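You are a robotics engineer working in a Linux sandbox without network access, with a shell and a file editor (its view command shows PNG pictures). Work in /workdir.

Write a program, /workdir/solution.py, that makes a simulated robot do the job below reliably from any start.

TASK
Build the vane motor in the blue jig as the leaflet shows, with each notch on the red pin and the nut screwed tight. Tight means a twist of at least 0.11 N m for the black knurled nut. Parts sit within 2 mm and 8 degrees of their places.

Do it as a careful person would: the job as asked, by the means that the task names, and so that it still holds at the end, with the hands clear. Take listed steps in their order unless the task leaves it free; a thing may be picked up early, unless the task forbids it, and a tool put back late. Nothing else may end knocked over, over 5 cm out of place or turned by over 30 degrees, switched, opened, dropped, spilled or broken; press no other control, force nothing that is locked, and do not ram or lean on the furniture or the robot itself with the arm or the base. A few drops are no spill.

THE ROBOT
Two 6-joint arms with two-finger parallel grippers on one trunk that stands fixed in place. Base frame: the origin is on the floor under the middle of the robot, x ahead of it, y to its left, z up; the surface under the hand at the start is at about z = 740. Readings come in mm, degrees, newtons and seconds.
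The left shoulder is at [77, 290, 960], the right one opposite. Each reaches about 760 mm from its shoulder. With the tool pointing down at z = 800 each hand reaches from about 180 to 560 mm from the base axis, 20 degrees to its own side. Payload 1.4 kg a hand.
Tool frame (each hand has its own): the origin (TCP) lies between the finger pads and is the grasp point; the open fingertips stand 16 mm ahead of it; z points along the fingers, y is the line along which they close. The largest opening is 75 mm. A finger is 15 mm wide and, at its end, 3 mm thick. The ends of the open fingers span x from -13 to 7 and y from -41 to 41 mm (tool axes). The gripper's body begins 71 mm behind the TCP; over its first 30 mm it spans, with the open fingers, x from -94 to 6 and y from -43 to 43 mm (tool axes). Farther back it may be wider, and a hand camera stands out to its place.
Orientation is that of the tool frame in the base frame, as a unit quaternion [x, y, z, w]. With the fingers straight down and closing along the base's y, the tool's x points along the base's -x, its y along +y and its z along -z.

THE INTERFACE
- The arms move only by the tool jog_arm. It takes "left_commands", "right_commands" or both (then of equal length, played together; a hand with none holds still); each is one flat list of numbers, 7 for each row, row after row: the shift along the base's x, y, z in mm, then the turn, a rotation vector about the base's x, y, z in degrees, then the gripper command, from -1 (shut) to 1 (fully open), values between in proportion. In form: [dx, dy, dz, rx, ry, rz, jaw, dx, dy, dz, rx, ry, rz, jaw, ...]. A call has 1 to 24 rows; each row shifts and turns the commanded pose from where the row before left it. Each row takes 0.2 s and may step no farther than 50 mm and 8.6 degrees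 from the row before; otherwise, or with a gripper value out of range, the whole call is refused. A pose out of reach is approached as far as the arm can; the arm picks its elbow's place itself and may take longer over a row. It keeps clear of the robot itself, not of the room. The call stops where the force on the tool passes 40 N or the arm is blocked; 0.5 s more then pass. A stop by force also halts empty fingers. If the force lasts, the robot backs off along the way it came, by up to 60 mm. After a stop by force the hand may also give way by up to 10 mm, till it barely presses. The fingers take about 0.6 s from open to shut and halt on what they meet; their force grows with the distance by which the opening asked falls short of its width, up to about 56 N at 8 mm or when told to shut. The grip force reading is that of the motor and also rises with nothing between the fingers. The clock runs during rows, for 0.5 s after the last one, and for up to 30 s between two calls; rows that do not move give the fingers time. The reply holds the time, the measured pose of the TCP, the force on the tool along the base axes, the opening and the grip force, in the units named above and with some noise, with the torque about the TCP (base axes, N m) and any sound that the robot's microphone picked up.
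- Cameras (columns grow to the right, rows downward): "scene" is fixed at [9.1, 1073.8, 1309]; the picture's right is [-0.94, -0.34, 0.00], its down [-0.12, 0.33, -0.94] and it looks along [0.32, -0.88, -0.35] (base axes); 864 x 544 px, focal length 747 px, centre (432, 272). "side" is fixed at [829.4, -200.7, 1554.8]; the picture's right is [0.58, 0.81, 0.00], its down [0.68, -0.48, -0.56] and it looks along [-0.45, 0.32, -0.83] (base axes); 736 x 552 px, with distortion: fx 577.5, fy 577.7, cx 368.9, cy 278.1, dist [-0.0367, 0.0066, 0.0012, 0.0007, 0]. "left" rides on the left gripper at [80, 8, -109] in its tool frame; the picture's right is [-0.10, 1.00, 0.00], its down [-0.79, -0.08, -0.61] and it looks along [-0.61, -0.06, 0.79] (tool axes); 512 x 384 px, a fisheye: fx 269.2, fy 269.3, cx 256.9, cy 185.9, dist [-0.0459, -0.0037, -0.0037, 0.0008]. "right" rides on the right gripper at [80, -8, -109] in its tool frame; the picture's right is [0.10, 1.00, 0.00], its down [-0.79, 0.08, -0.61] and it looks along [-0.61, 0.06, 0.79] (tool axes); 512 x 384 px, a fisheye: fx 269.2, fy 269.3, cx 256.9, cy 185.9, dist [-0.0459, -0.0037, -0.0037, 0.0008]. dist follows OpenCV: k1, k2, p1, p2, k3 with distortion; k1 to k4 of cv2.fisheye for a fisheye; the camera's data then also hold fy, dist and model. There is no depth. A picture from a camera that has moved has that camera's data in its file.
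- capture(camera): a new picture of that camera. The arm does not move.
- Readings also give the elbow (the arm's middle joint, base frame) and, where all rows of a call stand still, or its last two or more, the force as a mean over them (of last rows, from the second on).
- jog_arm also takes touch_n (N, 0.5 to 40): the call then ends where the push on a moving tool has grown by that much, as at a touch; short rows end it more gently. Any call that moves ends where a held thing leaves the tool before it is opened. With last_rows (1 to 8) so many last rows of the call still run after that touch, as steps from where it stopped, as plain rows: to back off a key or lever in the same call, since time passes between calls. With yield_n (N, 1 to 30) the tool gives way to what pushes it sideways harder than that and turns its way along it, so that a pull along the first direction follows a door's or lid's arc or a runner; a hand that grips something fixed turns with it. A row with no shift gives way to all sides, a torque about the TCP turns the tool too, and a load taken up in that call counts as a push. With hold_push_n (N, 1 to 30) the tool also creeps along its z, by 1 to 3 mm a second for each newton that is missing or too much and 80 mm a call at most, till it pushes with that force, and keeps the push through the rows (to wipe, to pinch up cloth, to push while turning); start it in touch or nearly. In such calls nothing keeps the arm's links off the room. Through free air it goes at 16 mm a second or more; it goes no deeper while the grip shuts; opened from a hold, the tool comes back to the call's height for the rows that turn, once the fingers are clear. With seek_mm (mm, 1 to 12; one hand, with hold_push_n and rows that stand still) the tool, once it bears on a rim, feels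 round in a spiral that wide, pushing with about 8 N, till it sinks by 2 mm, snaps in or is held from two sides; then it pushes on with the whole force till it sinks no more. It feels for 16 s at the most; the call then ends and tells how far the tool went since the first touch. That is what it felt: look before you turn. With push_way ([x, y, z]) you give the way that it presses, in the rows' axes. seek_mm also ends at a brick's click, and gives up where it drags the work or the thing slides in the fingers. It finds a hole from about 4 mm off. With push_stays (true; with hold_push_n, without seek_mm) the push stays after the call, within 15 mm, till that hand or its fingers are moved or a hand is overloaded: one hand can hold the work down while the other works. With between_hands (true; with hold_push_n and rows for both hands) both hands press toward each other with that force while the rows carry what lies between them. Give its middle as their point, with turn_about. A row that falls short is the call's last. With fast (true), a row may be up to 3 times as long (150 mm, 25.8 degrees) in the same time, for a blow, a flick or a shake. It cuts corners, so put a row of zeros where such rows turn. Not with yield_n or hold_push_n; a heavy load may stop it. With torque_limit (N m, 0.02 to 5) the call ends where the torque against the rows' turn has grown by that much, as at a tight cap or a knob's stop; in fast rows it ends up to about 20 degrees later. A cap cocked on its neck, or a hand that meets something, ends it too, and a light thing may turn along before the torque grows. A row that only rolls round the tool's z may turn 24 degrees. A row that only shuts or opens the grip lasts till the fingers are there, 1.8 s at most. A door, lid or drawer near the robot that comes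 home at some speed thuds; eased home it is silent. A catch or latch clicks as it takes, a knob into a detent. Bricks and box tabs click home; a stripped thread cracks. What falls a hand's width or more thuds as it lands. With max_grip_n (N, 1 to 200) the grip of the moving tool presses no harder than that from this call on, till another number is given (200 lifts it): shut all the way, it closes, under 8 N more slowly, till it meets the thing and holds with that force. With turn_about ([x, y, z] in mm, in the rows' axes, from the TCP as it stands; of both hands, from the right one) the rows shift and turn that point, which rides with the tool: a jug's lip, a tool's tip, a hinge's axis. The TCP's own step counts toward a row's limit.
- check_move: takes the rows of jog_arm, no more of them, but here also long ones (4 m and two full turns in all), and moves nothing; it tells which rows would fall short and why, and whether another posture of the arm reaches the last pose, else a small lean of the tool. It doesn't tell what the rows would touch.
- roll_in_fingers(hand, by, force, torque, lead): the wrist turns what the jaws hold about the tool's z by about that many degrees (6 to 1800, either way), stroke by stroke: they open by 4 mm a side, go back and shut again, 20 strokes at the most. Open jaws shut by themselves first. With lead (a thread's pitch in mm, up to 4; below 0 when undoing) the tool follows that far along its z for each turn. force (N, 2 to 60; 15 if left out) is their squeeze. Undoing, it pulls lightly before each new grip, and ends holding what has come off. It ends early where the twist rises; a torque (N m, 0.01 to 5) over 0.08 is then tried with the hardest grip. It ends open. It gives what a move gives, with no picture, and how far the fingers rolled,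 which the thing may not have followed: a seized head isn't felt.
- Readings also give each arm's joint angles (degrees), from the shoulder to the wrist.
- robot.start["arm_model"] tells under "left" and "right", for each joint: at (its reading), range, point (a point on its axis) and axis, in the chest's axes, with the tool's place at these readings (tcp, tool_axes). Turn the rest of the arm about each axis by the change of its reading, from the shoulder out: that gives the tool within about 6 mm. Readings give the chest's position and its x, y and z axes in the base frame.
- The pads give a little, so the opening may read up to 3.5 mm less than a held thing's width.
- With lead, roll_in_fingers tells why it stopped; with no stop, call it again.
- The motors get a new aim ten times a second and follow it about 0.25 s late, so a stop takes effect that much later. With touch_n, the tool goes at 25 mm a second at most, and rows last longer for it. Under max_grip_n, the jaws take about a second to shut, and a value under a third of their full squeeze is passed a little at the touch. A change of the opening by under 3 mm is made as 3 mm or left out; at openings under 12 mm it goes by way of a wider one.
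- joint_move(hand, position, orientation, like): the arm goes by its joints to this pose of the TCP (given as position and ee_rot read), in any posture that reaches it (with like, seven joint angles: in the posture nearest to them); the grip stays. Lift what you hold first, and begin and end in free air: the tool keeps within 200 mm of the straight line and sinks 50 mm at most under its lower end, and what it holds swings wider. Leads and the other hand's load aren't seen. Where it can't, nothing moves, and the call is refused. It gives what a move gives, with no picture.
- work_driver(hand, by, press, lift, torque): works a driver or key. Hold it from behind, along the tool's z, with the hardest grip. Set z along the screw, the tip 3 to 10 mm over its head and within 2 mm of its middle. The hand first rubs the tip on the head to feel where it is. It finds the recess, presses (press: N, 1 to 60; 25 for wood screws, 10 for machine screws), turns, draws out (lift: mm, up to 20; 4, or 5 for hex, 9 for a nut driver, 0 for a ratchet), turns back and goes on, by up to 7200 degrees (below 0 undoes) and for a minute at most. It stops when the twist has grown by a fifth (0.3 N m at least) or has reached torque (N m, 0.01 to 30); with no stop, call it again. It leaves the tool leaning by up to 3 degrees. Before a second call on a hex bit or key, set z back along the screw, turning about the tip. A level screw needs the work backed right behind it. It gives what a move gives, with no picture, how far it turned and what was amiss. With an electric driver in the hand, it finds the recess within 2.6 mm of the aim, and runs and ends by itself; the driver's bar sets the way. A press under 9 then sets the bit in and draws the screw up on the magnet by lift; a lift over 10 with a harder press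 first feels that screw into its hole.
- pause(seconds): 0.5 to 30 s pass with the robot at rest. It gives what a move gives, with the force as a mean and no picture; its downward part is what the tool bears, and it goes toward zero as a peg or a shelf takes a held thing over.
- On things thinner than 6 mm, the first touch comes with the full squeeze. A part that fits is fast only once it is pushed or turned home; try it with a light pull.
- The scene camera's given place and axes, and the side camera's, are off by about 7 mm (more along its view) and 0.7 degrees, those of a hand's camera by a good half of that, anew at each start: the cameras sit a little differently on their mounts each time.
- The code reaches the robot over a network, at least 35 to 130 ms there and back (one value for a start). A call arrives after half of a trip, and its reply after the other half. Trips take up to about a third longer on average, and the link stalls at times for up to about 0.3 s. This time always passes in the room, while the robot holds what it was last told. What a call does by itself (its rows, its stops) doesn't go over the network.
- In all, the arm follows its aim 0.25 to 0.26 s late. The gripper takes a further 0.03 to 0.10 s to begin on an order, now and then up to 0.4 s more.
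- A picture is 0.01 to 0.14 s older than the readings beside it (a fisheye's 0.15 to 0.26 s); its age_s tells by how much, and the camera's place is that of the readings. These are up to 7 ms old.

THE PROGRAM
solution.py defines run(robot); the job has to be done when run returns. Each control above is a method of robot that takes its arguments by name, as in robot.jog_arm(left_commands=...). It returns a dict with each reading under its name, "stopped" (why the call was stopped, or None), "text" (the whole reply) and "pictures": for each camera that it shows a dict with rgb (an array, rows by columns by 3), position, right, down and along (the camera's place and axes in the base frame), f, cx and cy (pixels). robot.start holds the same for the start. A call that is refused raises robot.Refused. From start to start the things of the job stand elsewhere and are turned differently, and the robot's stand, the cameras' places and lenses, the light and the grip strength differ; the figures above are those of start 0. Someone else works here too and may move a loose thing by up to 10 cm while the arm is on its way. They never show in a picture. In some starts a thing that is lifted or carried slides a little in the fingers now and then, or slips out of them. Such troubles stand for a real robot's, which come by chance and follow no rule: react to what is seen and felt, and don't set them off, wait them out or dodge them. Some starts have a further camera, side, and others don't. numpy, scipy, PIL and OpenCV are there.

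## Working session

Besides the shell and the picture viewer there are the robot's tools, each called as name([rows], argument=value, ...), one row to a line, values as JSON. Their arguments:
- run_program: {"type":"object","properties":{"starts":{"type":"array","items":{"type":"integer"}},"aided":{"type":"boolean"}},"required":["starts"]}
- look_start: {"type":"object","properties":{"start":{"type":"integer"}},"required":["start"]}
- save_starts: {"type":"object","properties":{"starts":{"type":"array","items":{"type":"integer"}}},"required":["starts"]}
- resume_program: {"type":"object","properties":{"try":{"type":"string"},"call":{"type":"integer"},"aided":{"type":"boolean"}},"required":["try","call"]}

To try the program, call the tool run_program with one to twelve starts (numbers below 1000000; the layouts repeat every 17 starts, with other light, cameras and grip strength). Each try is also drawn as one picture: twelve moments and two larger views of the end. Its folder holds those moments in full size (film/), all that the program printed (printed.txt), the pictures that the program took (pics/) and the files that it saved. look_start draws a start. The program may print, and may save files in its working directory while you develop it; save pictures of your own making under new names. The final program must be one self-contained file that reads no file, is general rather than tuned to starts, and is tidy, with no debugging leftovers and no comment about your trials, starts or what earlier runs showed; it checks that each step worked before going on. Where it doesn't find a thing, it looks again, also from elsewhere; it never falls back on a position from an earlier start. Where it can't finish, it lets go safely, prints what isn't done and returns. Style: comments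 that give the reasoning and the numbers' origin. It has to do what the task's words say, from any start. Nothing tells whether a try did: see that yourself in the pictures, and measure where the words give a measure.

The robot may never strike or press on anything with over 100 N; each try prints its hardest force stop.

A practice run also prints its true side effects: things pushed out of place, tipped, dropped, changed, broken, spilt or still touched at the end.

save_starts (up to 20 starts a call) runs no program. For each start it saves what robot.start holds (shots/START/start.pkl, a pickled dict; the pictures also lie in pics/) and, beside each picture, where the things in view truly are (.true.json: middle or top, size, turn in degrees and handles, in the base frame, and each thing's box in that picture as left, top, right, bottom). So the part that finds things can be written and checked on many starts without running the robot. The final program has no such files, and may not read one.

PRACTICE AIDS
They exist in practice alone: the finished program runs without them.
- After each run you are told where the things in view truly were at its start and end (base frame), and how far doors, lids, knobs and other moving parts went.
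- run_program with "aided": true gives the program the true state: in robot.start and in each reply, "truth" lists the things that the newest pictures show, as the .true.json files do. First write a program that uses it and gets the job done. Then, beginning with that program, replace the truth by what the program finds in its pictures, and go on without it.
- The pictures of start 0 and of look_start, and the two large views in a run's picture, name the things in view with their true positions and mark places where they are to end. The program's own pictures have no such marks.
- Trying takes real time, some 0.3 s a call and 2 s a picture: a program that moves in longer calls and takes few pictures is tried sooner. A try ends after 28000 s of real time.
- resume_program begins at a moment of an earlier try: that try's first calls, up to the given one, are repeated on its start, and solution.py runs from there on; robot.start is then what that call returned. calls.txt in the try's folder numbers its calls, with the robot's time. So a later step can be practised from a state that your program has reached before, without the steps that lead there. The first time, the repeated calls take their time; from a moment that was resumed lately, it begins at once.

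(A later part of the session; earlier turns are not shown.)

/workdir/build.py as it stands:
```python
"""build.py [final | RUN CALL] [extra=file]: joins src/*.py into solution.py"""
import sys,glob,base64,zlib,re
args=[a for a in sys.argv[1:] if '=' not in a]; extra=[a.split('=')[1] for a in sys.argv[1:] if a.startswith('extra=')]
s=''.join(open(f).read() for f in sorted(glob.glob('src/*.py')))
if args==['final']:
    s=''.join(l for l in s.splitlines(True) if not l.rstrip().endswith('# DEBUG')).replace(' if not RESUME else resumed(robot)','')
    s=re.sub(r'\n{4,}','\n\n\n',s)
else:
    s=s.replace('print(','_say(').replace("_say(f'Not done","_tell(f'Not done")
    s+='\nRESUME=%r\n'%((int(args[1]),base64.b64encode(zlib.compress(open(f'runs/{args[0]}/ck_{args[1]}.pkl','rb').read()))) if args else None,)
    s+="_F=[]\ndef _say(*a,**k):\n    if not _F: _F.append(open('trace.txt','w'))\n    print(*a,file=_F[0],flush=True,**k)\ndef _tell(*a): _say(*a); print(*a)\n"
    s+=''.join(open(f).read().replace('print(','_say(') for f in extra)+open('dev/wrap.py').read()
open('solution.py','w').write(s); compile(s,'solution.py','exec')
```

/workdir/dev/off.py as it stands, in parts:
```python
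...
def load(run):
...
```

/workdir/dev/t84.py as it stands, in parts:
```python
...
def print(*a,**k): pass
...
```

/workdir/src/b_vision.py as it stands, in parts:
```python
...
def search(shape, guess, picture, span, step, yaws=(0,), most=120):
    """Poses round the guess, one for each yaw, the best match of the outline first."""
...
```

```bash
cd /workdir && for d in runs/050_*; do echo -n "${d#runs/050_} "; grep "stroke" $d/trace.txt | tail -4 | sed -E 's/.*stroke ([0-9]+) .*\] (-?[0-9.]+) ([0-9.]+) ([0-9.]+) (.*)/\1deg \2Nm \5/' | cut -c1-42 | sed 's/stopped in row [0-9]* ([a-z]* hand)//' | tr '\n' '|'; echo; done; tail -12 runs/050_start263/calls.txt | cut -c1-250; python3 build.py final; grep -n "#" solution.py | sed -E 's/^([0-9]+):.*# /\1 # /' | grep -v -- "-----" | cut -c1-130 | head -150
```

```text
start263 200deg 0.08Nm None|200deg 0.04Nm None|200deg -0.05Nm stopped in row 3 (left hand|30deg 0.19Nm :|
start264 200deg -0.07Nm stopped in row 16 (left han|30deg 0.07Nm None|200deg 0.57Nm None|30deg 0.37Nm None|
start265 30deg 0.05Nm None|132deg 0.05Nm None|30deg 0.27Nm None|30deg 0.04Nm :|
start266 200deg 0.06Nm None|30deg 0.06Nm None|200deg -0.02Nm stopped in row 21 (right ha|30deg 0.12Nm stopped in row 20 (right hand|
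start267 200deg -0.03Nm stopped in row 24 (left han|30deg 0.18Nm None|200deg 0.41Nm None|30deg 0.24Nm None|
start268 200deg 0.05Nm None|200deg 0.06Nm None|200deg -0.05Nm stopped in row 3 (left hand|30deg 0.44Nm None|
start269 200deg 0.04Nm None|30deg 0.08Nm None|200deg 0.26Nm None|30deg 0.03Nm :|
start270 200deg 0.05Nm None|200deg 0.05Nm None|30deg 0.24Nm None|30deg 0.37Nm None|
start271 200deg 0.07Nm None|30deg 0.05Nm None|200deg 0.29Nm None|30deg 0.36Nm None|
start272 200deg 0.07Nm None|30deg 0.06Nm None|200deg 0.44Nm None|30deg 0.34Nm None|
start273 200deg 0.02Nm None|30deg 0.07Nm None|200deg 0.03Nm stopped in row 22 (left hand|30deg 0.43Nm None|
start274 200deg 0.08Nm None|30deg 0.07Nm None|200deg 0.03Nm stopped in row 19 (right han|30deg 0.33Nm None|
361 747.4 s joint_move
362 752.9 s jog_arm
363 754.5 s jog_arm
364 754.7 s capture
365 757.4 s jog_arm
366 764.1 s jog_arm
367 768.1 s jog_arm
368 769.5 s jog_arm
369 770.4 s joint_move
370 773.1 s jog_arm
371 773.2 s capture
372 778.1 s jog_arm
18 # height of the bench top, as the task gives it
31 # Most of these also take whole arrays of poses, so that many grips can be judged at once.
147 # between samples on an edge: 3 pixels at the fingertips
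198 # A real edge has matter in one or three of the four quarters round it.
203 # its white foot is lost in its own shadow
207 # The outline is what shows from straight above, and so from most sides.
268 # the better shape's frame in this one's
269 # This frame after the swing, over a place.
280 # The sizes were measured by fitting these models to pictures from many sides.
303 # A toppled rotor may lie on any side, so its model is round throughout; its thread points toward +x.
306 # It also balances on its body's rim and one end, 31 degrees off level; from there it is first laid level.
309 # A nut that has dropped may lie on its knurl or its face. So low over the bench the hand
310 # has room for a swing of 80 degrees; from there the nut tips the rest of the way.
313 # A vane that has dropped lies on its face. It is stood up by its narrow sides; it would topple from 10 degrees on.
315 # A plate that has landed on the wrong face is stood on its rim, and from there laid over.
320 # the numbers of those prisms in their shapes
321 # along the holder; each vane stands across it, 4 mm over its foot
329 # the headings of grips that have failed on it
330 # once it has been lost, it may lie any way up
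333 # the ends of the fingertips' edge, in the tool frame
339 # behind the TCP
341 # the wide side's edge
342 # the flat side, toward the camera
426 # a held thing stays put
477 # The lens spreads the brighter side over the darker one by up to a quarter pixel.
494 # From afar that leaves too little of a bearing, but its rings blur alike on all sides.
561 # a glimpse is not a match
573 # a hidden end speaks for neither
597 # of the seven that the robot lists, one is fixed
599 # How far friction lets each joint trail its aim, measured by small steps; each arm refines it.
601 # A pulse of one row moves a wrist joint once it passes the trail, then by 1 / 2.3 of the rest.
603 # N mm per radian, from the force readings
604 # the tallest thing, the finished motor, stands 88 mm high
605 # The robot lets no corner of the fingers, the gripper or the camera come nearer
606 # than x = 160 under z = 860, where its own beam is, nor within 70 mm of the
607 # axis of the arm's own shoulder (found with check_move).
609 # An arm's unknown errors, in this order, and how large each tends to be.
639 # the least for the elbow: a straighter arm creeps, and reads forces that are not there
640 # the opening that its moves leave room for
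736 # bias: against unmodelled weight
738 # after a stop, until the robot's command is known again
739 # joint aims that the robot would not go to
837 # far more than friction explains
842 # more than weight explains: the command is not as reckoned
902 # What a tap fell short by shows how much of the pulse went into breaking away.
933 # of the maps of the bench
936 # doubt about a thing that stands on the bench
957 # What lies far off or at a slant is too coarse to count much.
968 # the red-brown furniture has -1.1 and less
987 # For each shape: the height of its top face, and how much each place of a map looks like it.
988 # The holder is a white bar with a little red on it. The rotor's slots are edges that
989 # run across a circle of 14 mm, and so count below zero.
1018 # the leaflet's drawings of parts have no bench round them
1020 # The widening lets pictures agree that are a few millimetres at odds.
1043 # Neighbouring samples err alike, hence 1.5 pixels where each is good to a fifth.
1067 # the joints' play
1123 # the openings to take it and to let go
1125 # too small for its size in a picture to tell its distance
1143 # Where the hand has no room across a fallen rotor, it fetches it by the body's end faces, over the shaft.
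1145 # beyond these the camera comes down among the parts
1146 # a swing that rights a thing has to begin far back
1147 # for so low a thing only the opposite swing has room, from 48 to -38
1171 # of the whole move, and of taking the thing
1172 # hold: the tool in the thing's frame
1181 # A round thing touches each finger along one upright line. A leaning finger reaches
1182 # lowest with its front corner, so that line is brought nearer to it. A flat vane can
1183 # be held by either corner, which keeps the fingers away from the rotor's shaft, and
1184 # so can the rotor's flat faces, which keeps them away from the robot's beam.
1186 # A lying vane is nipped near the end that is to go up, or the hand would meet the bench.
1203 # Near the tips the fingers are slim; the hand spreads out only higher up.
1209 # the straighter, the more the arm creeps and jumps
1216 # all but the tips
1221 # between camera and tips
1231 # the fingers feel for the bench beside it
1237 # the fingers stay level, and the second swing begins with the same grip
1279 # Poses from which the left hand sees its half of the bench: x, y, z, yaw and lean.
1280 # They keep clear of a leaflet that stands as near as 500 mm. The right hand's are mirrored.
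1306 # A notch is too small to be sought before the rim is found; the cylinder's bore is off-centre, though.
1309 # its long edges hold a fit even where the ends have caught wrongly
1314 # where nothing tells which way round it lies, the guess stands
1338 # of the stretch of bench that things have been seen on
1339 # the y at which the brown table begins
1421 # The rotor stands on a foot of 8 mm and topples at a touch; the others have to drop for that.
1435 # a map shows the middle of these only roughly
1440 # from afar its rings blur into one another, but nothing else has their colours
1442 # one view may fit by chance, or the wrong way round, so the same pose has to fit three
1446 # its support is over 0.9, but the leaflet's lines lend it up to 0.7
1478 # a half-hidden thing may show only when its neighbours are known
1513 # a swing leaves x on top
1528 # The holder's long edges fix a vane far better than its own short ones do.
1535 # the boss shows only near by
1537 # a glimpse does not fix a large thing
1538 # a faint notch is believed only where it was seen before
1552 # along this a guess can rise and still match the picture
1599 # Both arms reach best about 350 mm ahead of the robot, midway between them.
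1611 # tool axes, turned so that z runs from the camera to the fingertips
1635 # the thing in the tool frame: now, and at the grip
1636 # as this hand's newest picture shows it
1719 # on its side, a thing fits too poorly to choose
1738 # a vane hardly shows
1741 # a guess gains nothing by hiding the edges that speak against it
1756 # the rotor has some play in its socket
1809 # beyond what the wrist alone can put right
1810 # it has come down on the end of the thread
1823 # The fingers may be what stops it: a thing that stays a little high, but right
1824 # over its seat, is let go in the end, and the look afterward decides.
1835 # of all things the rotor hangs lowest
1838 # however it sat in the fingers
1861 # its edges are lost in the slot's, but its red top is plain
1869 # the bearing has much its outline; only the nut is a third as bright as the plate
1874 # its square has some play in the socket
1895 # from where the nut catches down to the bearing, and of the thread
1897 # The robot's stop goes by the torque beyond its own friction, so 0.16 N m pass the 0.11 asked.
1898 # At this squeeze the pads slip near 0.27 N m, which keeps a late stop from harming the thread.
1906 # torque readings of strokes that ran free: the wrist's own friction
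1938 # The robot may miss a twist that rises within a row; then the reading at the end shows it.
1942 # fingers that have slid off the top tell nothing
1978 # The leaflet's order. The posts end at 67, the rotor's body at 57.5, its shaft at 70.5, its thread
1979 # at 84. The fingers cannot follow the upper bearing into its pocket, nor a vane into its slot:
1980 # those are let go once they are guided, and slide the rest of the way.
1984 # mishaps, and moves of parts, after which the job is given up
1996 # it is first righted on the bench, and taken anew from there
2014 # The vanes are paired with the slots so that none is left with a slot that it cannot reach.
2022 # better a shaky arm than none
2072 # it has dropped, so it is to be sought under the hand
2129 # the latter if a fit or a plan has nothing to go on
```

```bash
cd /workdir && for s in 263 264 266 267; do echo == $s; grep "stroke\|  nut " runs/050_start$s/trace.txt | tail -9 | cut -c1-230; done; python3 - <<'EOF'
import pickle
st,log,notes=pickle.load(open('/workdir/runs/050_start266/log.pkl','rb'))
for i,(n,k,r) in enumerate(log):
    if 'torque_limit' in k and r['stopped']: print(i+1,r['stopped'])
EOF
```

```text
== 263
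  nut 99 0.63 2.6 hand [ 1.1  0.5  3.6 -0.2 -0.1  0.2] [(821.0, 114.0)]
   stroke 200 [  0.7  -1.1   3.9   0.1   0.3 160.5] [4.3, -2.1, 1.3] 0.08 25.5 40.6 None
  nut 102 0.63 2.3 hand [ 0.1 -0.1  2.2  0.1 -0.2 -0.1] [(820.0, -86.0)]
   stroke 200 [  1.2  -1.    2.8   0.2  -0.2 160.7] [5.1, -1.9, 0.7] 0.04 25.6 39.6 None
  nut 101 0.65 1.7 hand [ 0.3 -0.1  0.4  0.1 -0.2  0.1] [(820.0, 75.0)]
   stroke 200 [   2.1   -0.    -0.5   -1.1   -0.8 -178.3] [-4.6, 3.2, 0.0] -0.05 25.6 42.0 stopped in row 3 (left hand): the torque grew by the amount asked; the commanded pose is n
  nut 100 0.6 0.6 hand [ 0.2 -1.8  2.4 -0.1 -0.  -0.1] [(819.0, -93.0)]
   stroke 30 [  1.7  -0.4   2.2   1.   -0.2 -25.8] [0.1, -0.4, 0.0] 0.19 25.2 34.9 stopped in row 8 (left hand): the torque grew by the amount asked; the commanded pose is n
  nut 101 0.68 1.1 hand [ 0.7 -2.  -0.2  0.3  0.1 -0.2] [(819.0, -97.0)]
== 264
  nut 100 0.72 2.0 hand [ 0.5 -0.3  1.5  0.   0.2  0. ] [(820.0, 20.0)]
   stroke 200 [   2.1    0.     2.2    0.3    0.2 -100.2] [1.1, -1.2, 1.3] -0.07 25.6 36.2 stopped in row 16 (left hand): the torque grew by the amount asked; the commanded pose is 
  nut 100 0.68 2.1 hand [ 0.4 -0.3  1.4 -0.2  0.2 -0.1] [(820.0, -80.0)]
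   stroke 30 [  0.5   0.1   1.   -0.   -0.1 -29.9] [-3.0, 1.6, -0.5] 0.07 25.2 35.6 None
  nut 99 0.68 1.6 hand [-0.2 -0.5  2.5 -0.1 -0.1 -0.1] [(820.0, -110.0)]
   stroke 200 [  1.5  -1.7   1.7   0.3   0.6 163.3] [3.7, -3.1, 0.6] 0.57 25.2 36.2 None
  nut 99 0.68 1.3 hand [ 0.7  0.2  1.6  0.2 -0.4 -0.1] [(819.0, 149.0)]
   stroke 30 [  1.4  -0.7   0.9   0.6  -0.3 -27.9] [-2.4, 2.1, 0.6] 0.37 25.6 36.7 None
  nut 100 0.66 1.4 hand [ 0.1 -0.2  2.6 -0.1 -0.1  0.1] [(819.0, 149.0)]
== 266
  nut 103 0.71 1.3 hand [-1.1  0.8 -1.8  0.5  0.3 -0.1] [(820.0, -78.0)]
   stroke 200 [  1.3   1.   -2.5  -0.1  -0.  160. ] [6.0, 4.2, 0.6] 0.06 25.3 36.3 None
  nut 102 0.63 0.4 hand [-0.9  0.6 -2.9  0.4  0.4 -0.2] [(820.0, 83.0)]
   stroke 30 [  0.5   0.    0.9  -0.    0.  -30.2] [-2.8, -1.3, 3.0] 0.06 25.5 39.9 None
  nut 104 0.57 0.5 hand [-2.   2.8 -4.3  0.6  0.7 -0. ] [(820.0, 53.0)]
   stroke 200 [   0.6    0.2   -1.6   -0.    -0.1 -142. ] [-1.3, -0.5, -1.0] -0.02 25.5 39.9 stopped in row 21 (right hand): the torque grew by the amount asked; the commanded pose is
  nut 104 0.67 0.2 hand [-3.6  2.1 -5.2  0.4  0.6 -0.1] [(819.0, -88.0)]
   stroke 30 [  2.1   1.7  -1.1   0.2  -0.1 -14.9] [1.2, -0.1, 0.7] 0.12 25.1 33.6 stopped in row 20 (right hand): the torque grew by the amount asked; the commanded pose is
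  nut 102 0.64 -0.2 hand [-0.9  1.8 -3.   0.5  0.3  0.3] [(819.0, -88.0)]
== 267
  nut 102 0.65 0.9 hand [-0.1 -1.3  3.2 -0.1 -0.3 -0.2] [(820.0, 96.0)]
   stroke 200 [  -3.8    0.6    1.3   -0.1    0.5 -161. ] [-11.3, 4.1, 0.0] -0.03 25.6 35.0 stopped in row 24 (left hand): the torque grew by the amount asked; the commanded pose is 
  nut 104 0.62 0.2 hand [ 2.2 -1.3  1.4 -0.1 -0.5 -0.1] [(819.0, -41.0)]
   stroke 30 [  3.7  -3.9   0.9  -0.7  -1.4 -29.6] [-7.2, 1.7, -0.6] 0.18 25.2 33.9 None
  nut 102 0.66 0.4 hand [ 0.6 -1.5  3.   0.4 -0.3  0. ] [(819.0, -46.0)]
   stroke 200 [ -0.3  -0.7  -1.1  -0.4   0.3 162.2] [-2.1, 0.8, -1.7] 0.41 25.6 35.5 None
  nut 103 0.61 0.4 hand [-1.1 -4.5  1.  -0.5  0.1 -0.1] [(819.0, -46.0)]
   stroke 30 [ -0.6   0.9  -5.9  -0.6   0.4 -29.1] [5.6, -1.3, 1.0] 0.24 25.6 35.5 None
  nut 104 0.65 0.4 hand [ 0.3  0.6  5.2  0.3 -0.1  0.3] [(819.0, -46.0)]
461 stopped in row 21 (right hand): the torque grew by the amount asked; the commanded pose is now the measured one
473 stopped in row 20 (right hand): the torque grew by the amount asked; the commanded pose is now the measured one
```

```bash
cd /workdir && cat > dev/t95.py <<'EOF'
import re,glob,collections
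C=collections.Counter(); last=[]
for run in sorted(glob.glob('runs/0[3-5]*')):
    try: T=open(run+'/trace.txt').read()
    except: continue
    if '== spanner' not in T: continue
    L=[l for l in T.split('== spanner')[-1].split('\n') if l.startswith(('  nut','   stroke'))]
    rows=[]
    for a,s,b in zip(L,L[1:],L[2:]):
        if not s.startswith('   stroke') or not a.startswith('  nut') or not b.startswith('  nut'): continue
        ya,yb=(re.search(r'\[\((\S+), (\S+)\)\]',x) for x in (a,b))
        if not(ya and yb): continue
        m=re.search(r'stroke (\d+) \[([^\]]*)\] \[[^\]]*\] (\S+) \S+ \S+ (.*)',s)
        hand=(-float(m[2].split()[-1])+60)%360-60
        rows.append((int(m[1]),round(hand),round((float(ya[2])-float(yb[2])+60)%360-60),float(m[3]),'torque' in m[4] or 'left the' in m[4]))
    for i,(d,h,n,t,st) in enumerate(rows):
        later=sum(r[2] for r in rows[i+1:])
        if later>25: C[(d==30,'free')]+=1; C[(d==30,'false')]+= st or t>0.22
    if rows: last.append((run.split('/')[1],rows[-2:]))
print(C,len(last))
for r,x in last:
    if x[-1][2]>6: print(r,x)
EOF
python3 dev/t95.py
```

```text
Counter({(False, 'free'): 796, (True, 'free'): 73, (False, 'false'): 21, (True, 'false'): 0}) 75
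035_start229 [(200, 13, 13, -0.1, True), (30, 27, 17, 0.25, True)]
050_start270 [(30, 29, 27, 0.24, False), (30, 28, 8, 0.37, False)]
```

```bash
cd /workdir && python3 build.py final && python3 dev/lint.py | tail -1; grep -n "DEBUG\|LOG\b\|truth\|open(\|pickle\|RESUME\|checkpoint\|report(" solution.py; wc -l solution.py; cp solution.py final_v1.py; md5sum solution.py
```

```text
long lines []
624:    """Where one arm's tool is for given joint readings, as the motors have it and in truth."""
2134 solution.py
60c241aa54b0f9028c1a3293f7fffb7c  solution.py
```

run_program(starts=[275,276,277,278,279,280,281,282,283,284,285,286])

```text
start 275: the program ran to its end; ended at 1184 s after 577 calls; force stops 0; side effects: none; picture: runs/051_start275/film.png
truly, at the start (base frame, mm): ball bearing middle [430.0, -280.0, 744.0], turned 125.0 degrees; bronze end plate middle [443.0, 110.0, 745.0], turned -68.0 degrees; ball bearing middle [545.0, 40.0, 744.0], turned -153.0 degrees; bronze end plate middle [527.0, 127.0, 745.0], turned -89.0 degrees; dark motor cylinder middle [376.0, -5.0, 752.0], turned -25.0 degrees; slotted rotor middle [296.0, -176.0, 778.0], turned -91.0 degrees; fibre vane middle [454.0, -170.0, 755.0], turned -88.0 degrees; fibre vane middle [420.0, -172.0, 755.0], turned -88.0 degrees; fibre vane middle [386.0, -173.0, 755.0], turned -88.0 degrees; fibre vane middle [352.0, -174.0, 755.0], turned -88.0 degrees; black knurled nut middle [272.0, -35.0, 748.0], turned 94.0 degrees; blue tray middle [370.0, 472.0, 771.0], turned -90.0 degrees; nylon parts holder middle [432.0, -171.0, 756.0], turned 92.0 degrees; wooden bar holder middle [553.0, 472.0, 768.0], turned -90.0 degrees; fine P400 sanding disc middle [540.0, 273.0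, 761.0], turned 115.0 degrees
truly, at the end (base frame, mm): ball bearing middle [450.0, 0.0, 765.0], turned -144.0 degrees; bronze end plate middle [450.0, 0.0, 769.0], turned -90.0 degrees; ball bearing middle [450.0, 0.0, 807.0], turned -61.0 degrees; bronze end plate middle [450.0, 0.0, 803.0], turned -89.0 degrees; dark motor cylinder middle [451.0, 0.0, 786.0], turned -91.0 degrees; slotted rotor middle [450.0, 0.0, 786.0], turned -4.0 degrees; fibre vane middle [449.0, -16.0, 785.0], turned -94.0 degrees; fibre vane middle [465.0, -1.0, 785.0], turned 176.0 degrees; fibre vane middle [434.0, 1.0, 785.0], turned 176.0 degrees; fibre vane middle [451.0, 16.0, 785.0], turned -93.0 degrees; black knurled nut middle [450.0, 0.0, 819.0], turned -179.0 degrees; blue tray middle [370.0, 472.0, 771.0], turned -90.0 degrees; nylon parts holder middle [431.0, -171.0, 756.0], turned 92.0 degrees; yellow-taped bundle middle [135.0, -580.0, 758.0], turned -179.0 degrees; fine P400 sanding disc middle [540.0, 273.0, 761.0], turned 115.0 degrees; red-taped bundle middle [65.0, -580.0, 758.0], turned -180.0 degrees
Trying again, because the lower plate is not where it was.
Trying again, because the right arm fell short: stopped in row 7 (right hand): the held thing left the tool; the commanded pose is now the measured one.
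Trying again, because the left arm fell short: stopped in row 6 (left hand): the held thing left the tool; the commanded pose is now the measured one.

start 276: the program ran to its end; ended at 756 s after 369 calls; force stops 0; side effects: none; picture: runs/051_start276/film.png
truly, at the start (base frame, mm): ball bearing middle [433.0, 141.0, 744.0], turned -159.0 degrees; bronze end plate middle [339.0, 217.0, 745.0], turned -75.0 degrees; ball bearing middle [319.0, -101.0, 744.0], turned 79.0 degrees; bronze end plate middle [438.0, 221.0, 745.0], turned -95.0 degrees; dark motor cylinder middle [193.0, 15.0, 752.0], turned -112.0 degrees; slotted rotor middle [246.0, 108.0, 778.0], turned -23.0 degrees; fibre vane middle [369.0, -33.0, 755.0], turned -97.0 degrees; fibre vane middle [335.0, -29.0, 755.0], turned -97.0 degrees; fibre vane middle [301.0, -24.0, 755.0], turned -97.0 degrees; fibre vane middle [267.0, -20.0, 755.0], turned -97.0 degrees; black knurled nut middle [256.0, -117.0, 748.0], turned -57.0 degrees; nylon parts holder middle [347.0, -30.0, 756.0], turned 83.0 degrees; fine P400 sanding disc middle [440.0, 373.0, 761.0], turned 115.0 degrees; leaflet middle [597.0, 3.0, 873.0], turned -91.0 degrees; medium P240 sanding disc middle [585.0, 369.0, 761.0], turned 95.0 degrees
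truly, at the end (base frame, mm): ball bearing middle [350.0, 100.0, 807.0], turned -71.0 degrees; bronze end plate middle [350.0, 100.0, 769.0], turned -90.0 degrees; ball bearing middle [350.0, 100.0, 765.0], turned 171.0 degrees; bronze end plate middle [350.0, 100.0, 803.0], turned -92.0 degrees; dark motor cylinder middle [351.0, 100.0, 786.0], turned -90.0 degrees; slotted rotor middle [350.0, 100.0, 786.0], turned -4.0 degrees; fibre vane middle [365.0, 99.0, 785.0], turned -3.0 degrees; fibre vane middle [349.0, 85.0, 785.0], turned -93.0 degrees; fibre vane middle [335.0, 101.0, 785.0], turned -2.0 degrees; fibre vane middle [351.0, 115.0, 785.0], turned -94.0 degrees; black knurled nut middle [350.0, 100.0, 819.0], turned 31.0 degrees; fine P400 sanding disc middle [440.0, 373.0, 761.0], turned 115.0 degrees; blue tray middle [270.0, 572.0, 771.0], turned -90.0 degrees; yellow-taped bundle middle [35.0, -480.0, 758.0], turned -179.0 degrees; wooden bar holder middle [453.0, 572.0, 768.0], turned -90.0 degrees; medium P240 sanding disc middle [585.0, 369.0, 761.0], turned 95.0 degrees

start 277: the program ran to its end; ended at 861 s after 411 calls; force stops 0; side effects: none; picture: runs/051_start277/film.png
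truly, at the start (base frame, mm): ball bearing middle [287.0, -116.0, 744.0], turned -13.0 degrees; bronze end plate middle [238.0, 113.0, 745.0], turned -105.0 degrees; ball bearing middle [279.0, -53.0, 744.0], turned 36.0 degrees; bronze end plate middle [324.0, 98.0, 745.0], turned 91.0 degrees; dark motor cylinder middle [466.0, 198.0, 752.0], turned 36.0 degrees; slotted rotor middle [460.0, -118.0, 778.0], turned -125.0 degrees; fibre vane middle [454.0, -11.0, 755.0], turned -76.0 degrees; fibre vane middle [421.0, -20.0, 755.0], turned -76.0 degrees; fibre vane middle [389.0, -28.0, 755.0], turned -76.0 degrees; fibre vane middle [356.0, -36.0, 755.0], turned -76.0 degrees; black knurled nut middle [421.0, -213.0, 748.0], turned -34.0 degrees; nylon parts holder middle [433.0, -17.0, 756.0], turned 104.0 degrees; fine P400 sanding disc middle [490.0, 373.0, 761.0], turned 115.0 degrees; leaflet middle [651.0, -18.0, 873.0], turned -89.0 degrees; yellow-taped bundle middle [85.0, -480.0, 758.0], turned -179.0 degrees
truly, at the end (base frame, mm): ball bearing middle [400.0, 100.0, 807.0], turned 79.0 degrees; bronze end plate middle [400.0, 100.0, 769.0], turned -90.0 degrees; ball bearing middle [400.0, 100.0, 765.0], turned 127.0 degrees; bronze end plate middle [400.0, 100.0, 803.0], turned -89.0 degrees; dark motor cylinder middle [399.0, 101.0, 786.0], turned -91.0 degrees; slotted rotor middle [400.0, 100.0, 786.0], turned -94.0 degrees; fibre vane middle [383.0, 102.0, 785.0], turned -3.0 degrees; fibre vane middle [415.0, 99.0, 785.0], turned -4.0 degrees; fibre vane middle [399.0, 86.0, 785.0], turned -94.0 degrees; fibre vane middle [401.0, 115.0, 785.0], turned 86.0 degrees; black knurled nut middle [400.0, 100.0, 819.0], turned 52.0 degrees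; yellow-taped bundle middle [85.0, -480.0, 758.0], turned -179.0 degrees; fine P400 sanding disc middle [490.0, 373.0, 761.0], turned 115.0 degrees; blue tray middle [320.0, 572.0, 771.0], turned -90.0 degrees; red-taped bundle middle [15.0, -480.0, 758.0], turned -180.0 degrees; wooden bar holder middle [503.0, 572.0, 768.0], turned -90.0 degrees
Trying again, because the bearing is not where it was.

start 278: the program ran to its end; ended at 887 s after 442 calls; force stops 0; side effects: none; picture: runs/051_start278/film.png
truly, at the start (base frame, mm): ball bearing middle [396.0, -180.0, 744.0], turned -59.0 degrees; bronze end plate middle [478.0, 164.0, 745.0], turned -105.0 degrees; ball bearing middle [591.0, 12.0, 744.0], turned -156.0 degrees; bronze end plate middle [591.0, 98.0, 745.0], turned 57.0 degrees; dark motor cylinder middle [308.0, 115.0, 752.0], turned 87.0 degrees; slotted rotor middle [486.0, -214.0, 778.0], turned -144.0 degrees; fibre vane middle [458.0, -73.0, 755.0], turned -96.0 degrees; fibre vane middle [424.0, -69.0, 755.0], turned -96.0 degrees; fibre vane middle [390.0, -65.0, 755.0], turned -96.0 degrees; fibre vane middle [357.0, -61.0, 755.0], turned -96.0 degrees; black knurled nut middle [421.0, 96.0, 748.0], turned 16.0 degrees; nylon parts holder middle [436.0, -70.0, 756.0], turned 84.0 degrees; fine P400 sanding disc middle [590.0, 323.0, 761.0], turned 115.0 degrees; blue tray middle [420.0, 522.0, 771.0], turned -90.0 degrees
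truly, at the end (base frame, mm): ball bearing middle [500.0, 50.0, 765.0], turned -118.0 degrees; bronze end plate middle [500.0, 50.0, 769.0], turned -90.0 degrees; ball bearing middle [500.0, 50.0, 807.0], turned -66.0 degrees; bronze end plate middle [500.0, 50.0, 803.0], turned -90.0 degrees; dark motor cylinder middle [500.0, 50.0, 786.0], turned -90.0 degrees; slotted rotor middle [500.0, 50.0, 786.0], turned -94.0 degrees; fibre vane middle [483.0, 52.0, 785.0], turned 176.0 degrees; fibre vane middle [515.0, 49.0, 785.0], turned -4.0 degrees; fibre vane middle [499.0, 36.0, 785.0], turned -95.0 degrees; fibre vane middle [501.0, 65.0, 785.0], turned 86.0 degrees; black knurled nut middle [500.0, 50.0, 819.0], turned 151.0 degrees; yellow-taped bundle middle [185.0, -530.0, 758.0], turned -179.0 degrees; red-taped bundle middle [115.0, -530.0, 758.0], turned -180.0 degrees; blue tray middle [420.0, 522.0, 771.0], turned -90.0 degrees; blue-taped bundle middle [45.0, -530.0, 758.0], turned 179.0 degrees; fine P400 sanding disc middle [590.0, 323.0, 761.0], turned 115.0 degrees

start 279: the program ran to its end; ended at 979 s after 471 calls; force stops 0; side effects: none; picture: runs/051_start279/film.png
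truly, at the start (base frame, mm): ball bearing middle [543.0, 148.0, 744.0], turned -94.0 degrees; bronze end plate middle [439.0, 205.0, 745.0], turned -78.0 degrees; ball bearing middle [372.0, 25.0, 744.0], turned -138.0 degrees; bronze end plate middle [540.0, 63.0, 745.0], turned 125.0 degrees; dark motor cylinder middle [273.0, 35.0, 752.0], turned -19.0 degrees; slotted rotor middle [362.0, 47.0, 778.0], turned 123.0 degrees; fibre vane middle [477.0, -74.0, 755.0], turned -102.0 degrees; fibre vane middle [444.0, -67.0, 755.0], turned -102.0 degrees; fibre vane middle [411.0, -60.0, 755.0], turned -102.0 degrees; fibre vane middle [377.0, -53.0, 755.0], turned -102.0 degrees; black knurled nut middle [387.0, -198.0, 748.0], turned 153.0 degrees; blue tray middle [370.0, 572.0, 771.0], turned -90.0 degrees; nylon parts holder middle [456.0, -70.0, 756.0], turned 78.0 degrees; fine P400 sanding disc middle [540.0, 373.0, 761.0], turned 115.0 degrees; wooden bar holder middle [553.0, 572.0, 768.0], turned -90.0 degrees; yellow-taped bundle middle [135.0, -480.0, 758.0], turned -179.0 degrees
truly, at the end (base frame, mm): ball bearing middle [450.0, 100.0, 765.0], turned 111.0 degrees; bronze end plate middle [450.0, 100.0, 769.0], turned -90.0 degrees; ball bearing middle [450.0, 100.0, 807.0], turned -53.0 degrees; bronze end plate middle [450.0, 100.0, 803.0], turned -90.0 degrees; dark motor cylinder middle [450.0, 100.0, 786.0], turned -91.0 degrees; slotted rotor middle [450.0, 100.0, 786.0], turned 176.0 degrees; fibre vane middle [449.0, 83.0, 785.0], turned -95.0 degrees; fibre vane middle [434.0, 102.0, 785.0], turned 176.0 degrees; fibre vane middle [465.0, 99.0, 785.0], turned -4.0 degrees; fibre vane middle [451.0, 116.0, 785.0], turned 86.0 degrees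; black knurled nut middle [450.0, 100.0, 819.0], turned 122.0 degrees; yellow-taped bundle middle [135.0, -480.0, 758.0], turned -179.0 degrees; red-taped bundle middle [65.0, -480.0, 758.0], turned -180.0 degrees; blue tray middle [370.0, 572.0, 771.0], turned -90.0 degrees; fine P400 sanding disc middle [540.0, 373.0, 761.0], turned 115.0 degrees; blue-taped bundle middle [-5.0, -480.0, 758.0], turned 179.0 degrees
Trying again, because the bearing is not where it was.
Trying again, because the right arm fell short: stopped in row 10 (right hand): the held thing left the tool; the commanded pose is now the measured one.

start 280: the program ran to its end; ended at 777 s after 375 calls; force stops 0; side effects: none; picture: runs/051_start280/film.png
truly, at the start (base frame, mm): ball bearing middle [529.0, -197.0, 744.0], turned 69.0 degrees; bronze end plate middle [341.0, 217.0, 745.0], turned -70.0 degrees; ball bearing middle [411.0, 204.0, 744.0], turned -179.0 degrees; bronze end plate middle [493.0, 234.0, 745.0], turned 22.0 degrees; dark motor cylinder middle [537.0, 84.0, 752.0], turned 71.0 degrees; slotted rotor middle [319.0, 99.0, 778.0], turned 39.0 degrees; fibre vane middle [502.0, -41.0, 755.0], turned -106.0 degrees; fibre vane middle [469.0, -32.0, 755.0], turned -106.0 degrees; fibre vane middle [436.0, -23.0, 755.0], turned -106.0 degrees; fibre vane middle [403.0, -13.0, 755.0], turned -106.0 degrees; black knurled nut middle [307.0, -111.0, 748.0], turned 176.0 degrees; nylon parts holder middle [480.0, -35.0, 756.0], turned 74.0 degrees; fine P400 sanding disc middle [540.0, 373.0, 761.0], turned 115.0 degrees; leaflet middle [694.0, 56.0, 873.0], turned -90.0 degrees; yellow-taped bundle middle [135.0, -480.0, 758.0], turned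 -179.0 degrees
truly, at the end (base frame, mm): ball bearing middle [450.0, 100.0, 807.0], turned 153.0 degrees; bronze end plate middle [450.0, 100.0, 769.0], turned -90.0 degrees; ball bearing middle [450.0, 100.0, 765.0], turned -87.0 degrees; bronze end plate middle [450.0, 100.0, 803.0], turned -88.0 degrees; dark motor cylinder middle [450.0, 100.0, 786.0], turned -91.0 degrees; slotted rotor middle [450.0, 100.0, 786.0], turned 86.0 degrees; fibre vane middle [434.0, 102.0, 785.0], turned 176.0 degrees; fibre vane middle [465.0, 99.0, 785.0], turned 176.0 degrees; fibre vane middle [448.0, 83.0, 785.0], turned 86.0 degrees; fibre vane middle [451.0, 116.0, 785.0], turned 86.0 degrees; black knurled nut middle [450.0, 100.0, 819.0], turned -97.0 degrees; yellow-taped bundle middle [135.0, -480.0, 758.0], turned -179.0 degrees; red-taped bundle middle [65.0, -480.0, 758.0], turned -180.0 degrees; blue tray middle [370.0, 572.0, 771.0], turned -90.0 degrees; fine P400 sanding disc middle [540.0, 373.0, 761.0], turned 115.0 degrees; wooden bar holder middle [553.0, 572.0, 768.0], turned -90.0 degrees
truly, parts that move: brown tube carton left bottom flap turns from 90 (shut) to 0 (open) degrees: 0 at the start, 0 to 0 on the way, 0 at the end

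start 281: the program ran to its end; ended at 773 s after 361 calls; force stops 0; side effects: none; picture: runs/051_start281/film.png
truly, at the start (base frame, mm): ball bearing middle [298.0, -234.0, 744.0], turned 157.0 degrees; bronze end plate middle [258.0, 215.0, 745.0], turned -97.0 degrees; ball bearing middle [207.0, -13.0, 744.0], turned 155.0 degrees; bronze end plate middle [436.0, 68.0, 745.0], turned 48.0 degrees; dark motor cylinder middle [233.0, 128.0, 752.0], turned 156.0 degrees; slotted rotor middle [229.0, -102.0, 778.0], turned -169.0 degrees; fibre vane middle [392.0, -29.0, 755.0], turned -91.0 degrees; fibre vane middle [358.0, -28.0, 755.0], turned -91.0 degrees; fibre vane middle [324.0, -28.0, 755.0], turned -91.0 degrees; fibre vane middle [290.0, -27.0, 755.0], turned -91.0 degrees; black knurled nut middle [233.0, 52.0, 748.0], turned 56.0 degrees; nylon parts holder middle [370.0, -29.0, 756.0], turned 89.0 degrees; fine P400 sanding disc middle [440.0, 373.0, 761.0], turned 115.0 degrees; leaflet middle [599.0, 43.0, 873.0], turned -89.0 degrees; medium P240 sanding disc middle [585.0, 369.0, 761.0], turned 95.0 degrees
truly, at the end (base frame, mm): ball bearing middle [350.0, 100.0, 765.0], turned -111.0 degrees; bronze end plate middle [350.0, 100.0, 769.0], turned -90.0 degrees; ball bearing middle [350.0, 100.0, 807.0], turned -116.0 degrees; bronze end plate middle [350.0, 100.0, 803.0], turned -91.0 degrees; dark motor cylinder middle [350.0, 100.0, 786.0], turned -92.0 degrees; slotted rotor middle [350.0, 100.0, 786.0], turned -94.0 degrees; fibre vane middle [349.0, 84.0, 785.0], turned -94.0 degrees; fibre vane middle [365.0, 99.0, 785.0], turned -4.0 degrees; fibre vane middle [334.0, 102.0, 785.0], turned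 176.0 degrees; fibre vane middle [351.0, 115.0, 785.0], turned 85.0 degrees; black knurled nut middle [350.0, 100.0, 819.0], turned 149.0 degrees; fine P400 sanding disc middle [440.0, 373.0, 761.0], turned 115.0 degrees; blue tray middle [270.0, 572.0, 771.0], turned -90.0 degrees; yellow-taped bundle middle [35.0, -480.0, 758.0], turned -179.0 degrees; wooden bar holder middle [453.0, 572.0, 768.0], turned -90.0 degrees; medium P240 sanding disc middle [585.0, 369.0, 761.0], turned 95.0 degrees

start 282: the program ran to its end; ended at 1306 s after 748 calls; force stops 0; side effects: none; picture: runs/051_start282/film.png
truly, at the start (base frame, mm): ball bearing middle [366.0, -233.0, 744.0], turned 49.0 degrees; bronze end plate middle [357.0, 114.0, 745.0], turned -83.0 degrees; ball bearing middle [585.0, -80.0, 744.0], turned -138.0 degrees; bronze end plate middle [562.0, 148.0, 745.0], turned 40.0 degrees; dark motor cylinder middle [421.0, -5.0, 752.0], turned -96.0 degrees; slotted rotor middle [561.0, -187.0, 778.0], turned -176.0 degrees; fibre vane middle [442.0, -122.0, 755.0], turned -81.0 degrees; fibre vane middle [408.0, -127.0, 755.0], turned -81.0 degrees; fibre vane middle [375.0, -133.0, 755.0], turned -81.0 degrees; fibre vane middle [341.0, -138.0, 755.0], turned -81.0 degrees; black knurled nut middle [312.0, -35.0, 748.0], turned -88.0 degrees; nylon parts holder middle [420.0, -125.0, 756.0], turned 99.0 degrees; leaflet middle [732.0, -59.0, 873.0], turned -90.0 degrees
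truly, at the end (base frame, mm): ball bearing middle [500.0, 0.0, 765.0], turned -91.0 degrees; bronze end plate middle [500.0, 0.0, 769.0], turned -90.0 degrees; ball bearing middle [500.0, 0.0, 807.0], turned -159.0 degrees; bronze end plate middle [500.0, 0.0, 803.0], turned -89.0 degrees; dark motor cylinder middle [500.0, 0.0, 786.0], turned -90.0 degrees; slotted rotor middle [500.0, 0.0, 786.0], turned -94.0 degrees; fibre vane middle [499.0, -16.0, 785.0], turned 87.0 degrees; fibre vane middle [501.0, 15.0, 785.0], turned -94.0 degrees; fibre vane middle [515.0, -1.0, 785.0], turned -4.0 degrees; fibre vane middle [483.0, 1.0, 785.0], turned -4.0 degrees; black knurled nut middle [500.0, 0.0, 819.0], turned 28.0 degrees; blue tray middle [420.0, 472.0, 771.0], turned -90.0 degrees; yellow-taped bundle middle [185.0, -580.0, 758.0], turned -179.0 degrees; red-taped bundle middle [115.0, -580.0, 758.0], turned -180.0 degrees; nylon parts holder middle [419.0, -125.0, 756.0], turned 99.0 degrees; blue-taped bundle middle [45.0, -580.0, 758.0], turned 179.0 degrees
truly, parts that move: brown tube carton left bottom flap turns from 90 (shut) to 0 (open) degrees: 0 at the start, 0 to 0 on the way, 0 at the end
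Trying again, because the bearing does not go in.
Trying again, because the right arm fell short: stopped in row 7 (right hand): the held thing left the tool; the commanded pose is now the measured one.
Trying again, because the upper plate is not where it was.

start 283: the program ran to its end; ended at 822 s after 439 calls; force stops 0; side effects: none; picture: runs/051_start283/film.png
truly, at the start (base frame, mm): ball bearing middle [539.0, 68.0, 744.0], turned -131.0 degrees; bronze end plate middle [403.0, 97.0, 745.0], turned -92.0 degrees; ball bearing middle [510.0, -241.0, 744.0], turned 85.0 degrees; bronze end plate middle [496.0, 135.0, 745.0], turned 96.0 degrees; dark motor cylinder middle [311.0, -25.0, 752.0], turned -40.0 degrees; slotted rotor middle [351.0, -216.0, 778.0], turned 86.0 degrees; fibre vane middle [411.0, -136.0, 755.0], turned -92.0 degrees; fibre vane middle [377.0, -134.0, 755.0], turned -92.0 degrees; fibre vane middle [343.0, -133.0, 755.0], turned -92.0 degrees; fibre vane middle [309.0, -131.0, 755.0], turned -92.0 degrees; black knurled nut middle [297.0, 62.0, 748.0], turned -173.0 degrees; nylon parts holder middle [389.0, -135.0, 756.0], turned 88.0 degrees; fine P400 sanding disc middle [540.0, 273.0, 761.0], turned 115.0 degrees; leaflet middle [701.0, -42.0, 873.0], turned -89.0 degrees; blue tray middle [370.0, 472.0, 771.0], turned -90.0 degrees
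truly, at the end (base frame, mm): ball bearing middle [450.0, 0.0, 807.0], turned 124.0 degrees; bronze end plate middle [450.0, 0.0, 769.0], turned -90.0 degrees; ball bearing middle [450.0, 0.0, 765.0], turned 174.0 degrees; bronze end plate middle [450.0, 0.0, 803.0], turned -90.0 degrees; dark motor cylinder middle [450.0, 0.0, 786.0], turned -90.0 degrees; slotted rotor middle [450.0, 0.0, 786.0], turned 176.0 degrees; fibre vane middle [465.0, -1.0, 785.0], turned 177.0 degrees; fibre vane middle [433.0, 1.0, 785.0], turned -4.0 degrees; fibre vane middle [451.0, 15.0, 785.0], turned -94.0 degrees; fibre vane middle [449.0, -15.0, 785.0], turned -93.0 degrees; black knurled nut middle [450.0, 0.0, 819.0], turned -87.0 degrees; blue tray middle [370.0, 472.0, 771.0], turned -90.0 degrees; nylon parts holder middle [388.0, -135.0, 756.0], turned 88.0 degrees; yellow-taped bundle middle [135.0, -580.0, 758.0], turned -179.0 degrees; fine P400 sanding disc middle [540.0, 273.0, 761.0], turned 115.0 degrees; red-taped bundle middle [65.0, -580.0, 758.0], turned -180.0 degrees

start 284: the program ran to its end; ended at 1142 s after 657 calls; force stops 0; side effects: none; picture: runs/051_start284/film.png
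truly, at the start (base frame, mm): ball bearing middle [390.0, 91.0, 744.0], turned 92.0 degrees; bronze end plate middle [449.0, 272.0, 745.0], turned -91.0 degrees; ball bearing middle [396.0, -88.0, 744.0], turned -131.0 degrees; bronze end plate middle [444.0, 162.0, 745.0], turned 116.0 degrees; dark motor cylinder middle [628.0, 179.0, 752.0], turned 109.0 degrees; slotted rotor middle [485.0, -170.0, 778.0], turned -29.0 degrees; fibre vane middle [493.0, 14.0, 755.0], turned -85.0 degrees; fibre vane middle [459.0, 11.0, 755.0], turned -85.0 degrees; fibre vane middle [425.0, 8.0, 755.0], turned -85.0 degrees; fibre vane middle [391.0, 5.0, 755.0], turned -85.0 degrees; black knurled nut middle [639.0, 29.0, 748.0], turned 23.0 degrees; yellow-taped bundle middle [235.0, -430.0, 758.0], turned -179.0 degrees; red-taped bundle middle [165.0, -430.0, 758.0], turned -180.0 degrees; blue-taped bundle middle [95.0, -430.0, 758.0], turned 179.0 degrees; nylon parts holder middle [471.0, 12.0, 756.0], turned 95.0 degrees; brown tube carton left top flap middle [-50.0, -447.0, 748.0], turned to 0.0 degrees (shut 90.0, open 0.0)
truly, at the end (base frame, mm): ball bearing middle [550.0, 150.0, 765.0], turned -177.0 degrees; bronze end plate middle [550.0, 150.0, 769.0], turned -90.0 degrees; ball bearing middle [550.0, 150.0, 807.0], turned 113.0 degrees; bronze end plate middle [550.0, 150.0, 803.0], turned -90.0 degrees; dark motor cylinder middle [550.0, 150.0, 786.0], turned -90.0 degrees; slotted rotor middle [550.0, 150.0, 786.0], turned -4.0 degrees; fibre vane middle [533.0, 152.0, 785.0], turned -4.0 degrees; fibre vane middle [549.0, 135.0, 785.0], turned -94.0 degrees; fibre vane middle [566.0, 149.0, 785.0], turned -4.0 degrees; fibre vane middle [551.0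, 166.0, 785.0], turned 89.0 degrees; black knurled nut middle [550.0, 150.0, 819.0], turned -46.0 degrees; yellow-taped bundle middle [235.0, -430.0, 758.0], turned -179.0 degrees; red-taped bundle middle [165.0, -430.0, 758.0], turned -180.0 degrees; blue-taped bundle middle [95.0, -430.0, 758.0], turned 179.0 degrees; brown tube carton left wall middle [-50.0, -360.0, 748.0], turned to 2.0 degrees (shut 90.0, open 0.0); brown tube carton left bottom flap middle [-50.0, -273.0, 748.0], turned to 0.0 degrees (shut 90.0, open 0.0)
truly, parts that move: brown tube carton left top flap turns from 90 (shut) to 0 (open) degrees: 0 at the start, 0 to 0 on the way, 0 at the end; brown tube carton left wall turns from 90 (shut) to 0 (open) degrees: 2 at the start, 2 to 2 on the way, 2 at the end; brown tube carton left bottom flap turns from 90 (shut) to 0 (open) degrees: 0 at the start, 0 to 0 on the way, 0 at the end
Trying again, because the right arm fell short: stopped in row 7 (right hand): the held thing left the tool; the commanded pose is now the measured one.
Trying again, because the vane does not go in.

start 285: the program ran to its end; ended at 771 s after 355 calls; force stops 0; side effects: none; picture: runs/051_start285/film.png
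truly, at the start (base frame, mm): ball bearing middle [284.0, 2.0, 744.0], turned 87.0 degrees; bronze end plate middle [397.0, 245.0, 745.0], turned -79.0 degrees; ball bearing middle [527.0, 96.0, 744.0], turned -107.0 degrees; bronze end plate middle [540.0, 275.0, 745.0], turned -90.0 degrees; dark motor cylinder middle [331.0, 142.0, 752.0], turned 61.0 degrees; slotted rotor middle [501.0, 274.0, 778.0], turned 125.0 degrees; fibre vane middle [456.0, 32.0, 755.0], turned -89.0 degrees; fibre vane middle [422.0, 31.0, 755.0], turned -89.0 degrees; fibre vane middle [388.0, 31.0, 755.0], turned -89.0 degrees; fibre vane middle [354.0, 30.0, 755.0], turned -89.0 degrees; black knurled nut middle [538.0, 151.0, 748.0], turned -71.0 degrees; yellow-taped bundle middle [135.0, -430.0, 758.0], turned -179.0 degrees; nylon parts holder middle [434.0, 31.0, 756.0], turned 91.0 degrees; red-taped bundle middle [65.0, -430.0, 758.0], turned -180.0 degrees; fine P400 sanding disc middle [540.0, 423.0, 761.0], turned 115.0 degrees; leaflet middle [692.0, 90.0, 873.0], turned -88.0 degrees
truly, at the end (base frame, mm): ball bearing middle [450.0, 150.0, 765.0], turned 178.0 degrees; bronze end plate middle [450.0, 150.0, 769.0], turned -90.0 degrees; ball bearing middle [450.0, 150.0, 807.0], turned 37.0 degrees; bronze end plate middle [450.0, 150.0, 803.0], turned -90.0 degrees; dark motor cylinder middle [449.0, 150.0, 786.0], turned -91.0 degrees; slotted rotor middle [450.0, 150.0, 786.0], turned 176.0 degrees; fibre vane middle [433.0, 152.0, 785.0], turned -4.0 degrees; fibre vane middle [465.0, 149.0, 785.0], turned -4.0 degrees; fibre vane middle [449.0, 136.0, 785.0], turned -94.0 degrees; fibre vane middle [451.0, 166.0, 785.0], turned 86.0 degrees; black knurled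 nut middle [450.0, 150.0, 819.0], turned 61.0 degrees; yellow-taped bundle middle [135.0, -430.0, 758.0], turned -179.0 degrees; red-taped bundle middle [65.0, -430.0, 758.0], turned -180.0 degrees; blue-taped bundle middle [-5.0, -430.0, 758.0], turned 179.0 degrees; fine P400 sanding disc middle [540.0, 423.0, 761.0], turned 115.0 degrees; blue tray middle [370.0, 622.0, 771.0], turned -90.0 degrees

start 286: the program ran to its end; ended at 864 s after 424 calls; force stops 0; side effects: none; picture: runs/051_start286/film.png
truly, at the start (base frame, mm): ball bearing middle [597.0, 179.0, 744.0], turned -121.0 degrees; bronze end plate middle [352.0, 271.0, 745.0], turned -86.0 degrees; ball bearing middle [339.0, 17.0, 744.0], turned -105.0 degrees; bronze end plate middle [557.0, 274.0, 745.0], turned -85.0 degrees; dark motor cylinder middle [391.0, 164.0, 752.0], turned -112.0 degrees; slotted rotor middle [525.0, 201.0, 778.0], turned 169.0 degrees; fibre vane middle [525.0, -4.0, 755.0], turned -74.0 degrees; fibre vane middle [492.0, -13.0, 755.0], turned -74.0 degrees; fibre vane middle [459.0, -22.0, 755.0], turned -74.0 degrees; fibre vane middle [427.0, -31.0, 755.0], turned -74.0 degrees; black knurled nut middle [568.0, -125.0, 748.0], turned 11.0 degrees; nylon parts holder middle [504.0, -10.0, 756.0], turned 106.0 degrees; fine P400 sanding disc middle [590.0, 423.0, 761.0], turned 115.0 degrees; yellow-taped bundle middle [185.0, -430.0, 758.0], turned -179.0 degrees; red-taped bundle middle [115.0, -430.0, 758.0], turned -180.0 degrees; leaflet middle [734.0, 95.0, 873.0], turned -89.0 degrees
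truly, at the end (base frame, mm): ball bearing middle [500.0, 150.0, 807.0], turned -31.0 degrees; bronze end plate middle [500.0, 150.0, 769.0], turned -90.0 degrees; ball bearing middle [500.0, 150.0, 765.0], turned -15.0 degrees; bronze end plate middle [500.0, 150.0, 803.0], turned -90.0 degrees; dark motor cylinder middle [500.0, 150.0, 786.0], turned -90.0 degrees; slotted rotor middle [500.0, 150.0, 786.0], turned 176.0 degrees; fibre vane middle [501.0, 165.0, 785.0], turned -94.0 degrees; fibre vane middle [483.0, 152.0, 785.0], turned -4.0 degrees; fibre vane middle [515.0, 149.0, 785.0], turned -4.0 degrees; fibre vane middle [499.0, 135.0, 785.0], turned -94.0 degrees; black knurled nut middle [500.0, 150.0, 819.0], turned 96.0 degrees; yellow-taped bundle middle [185.0, -430.0, 758.0], turned -179.0 degrees; red-taped bundle middle [115.0, -430.0, 758.0], turned -180.0 degrees; blue-taped bundle middle [45.0, -430.0, 758.0], turned 179.0 degrees; blue tray middle [420.0, 622.0, 771.0], turned -90.0 degrees; fine P400 sanding disc middle [590.0, 423.0, 761.0], turned 115.0 degrees
Trying again, because the bearing is not where it was.
```

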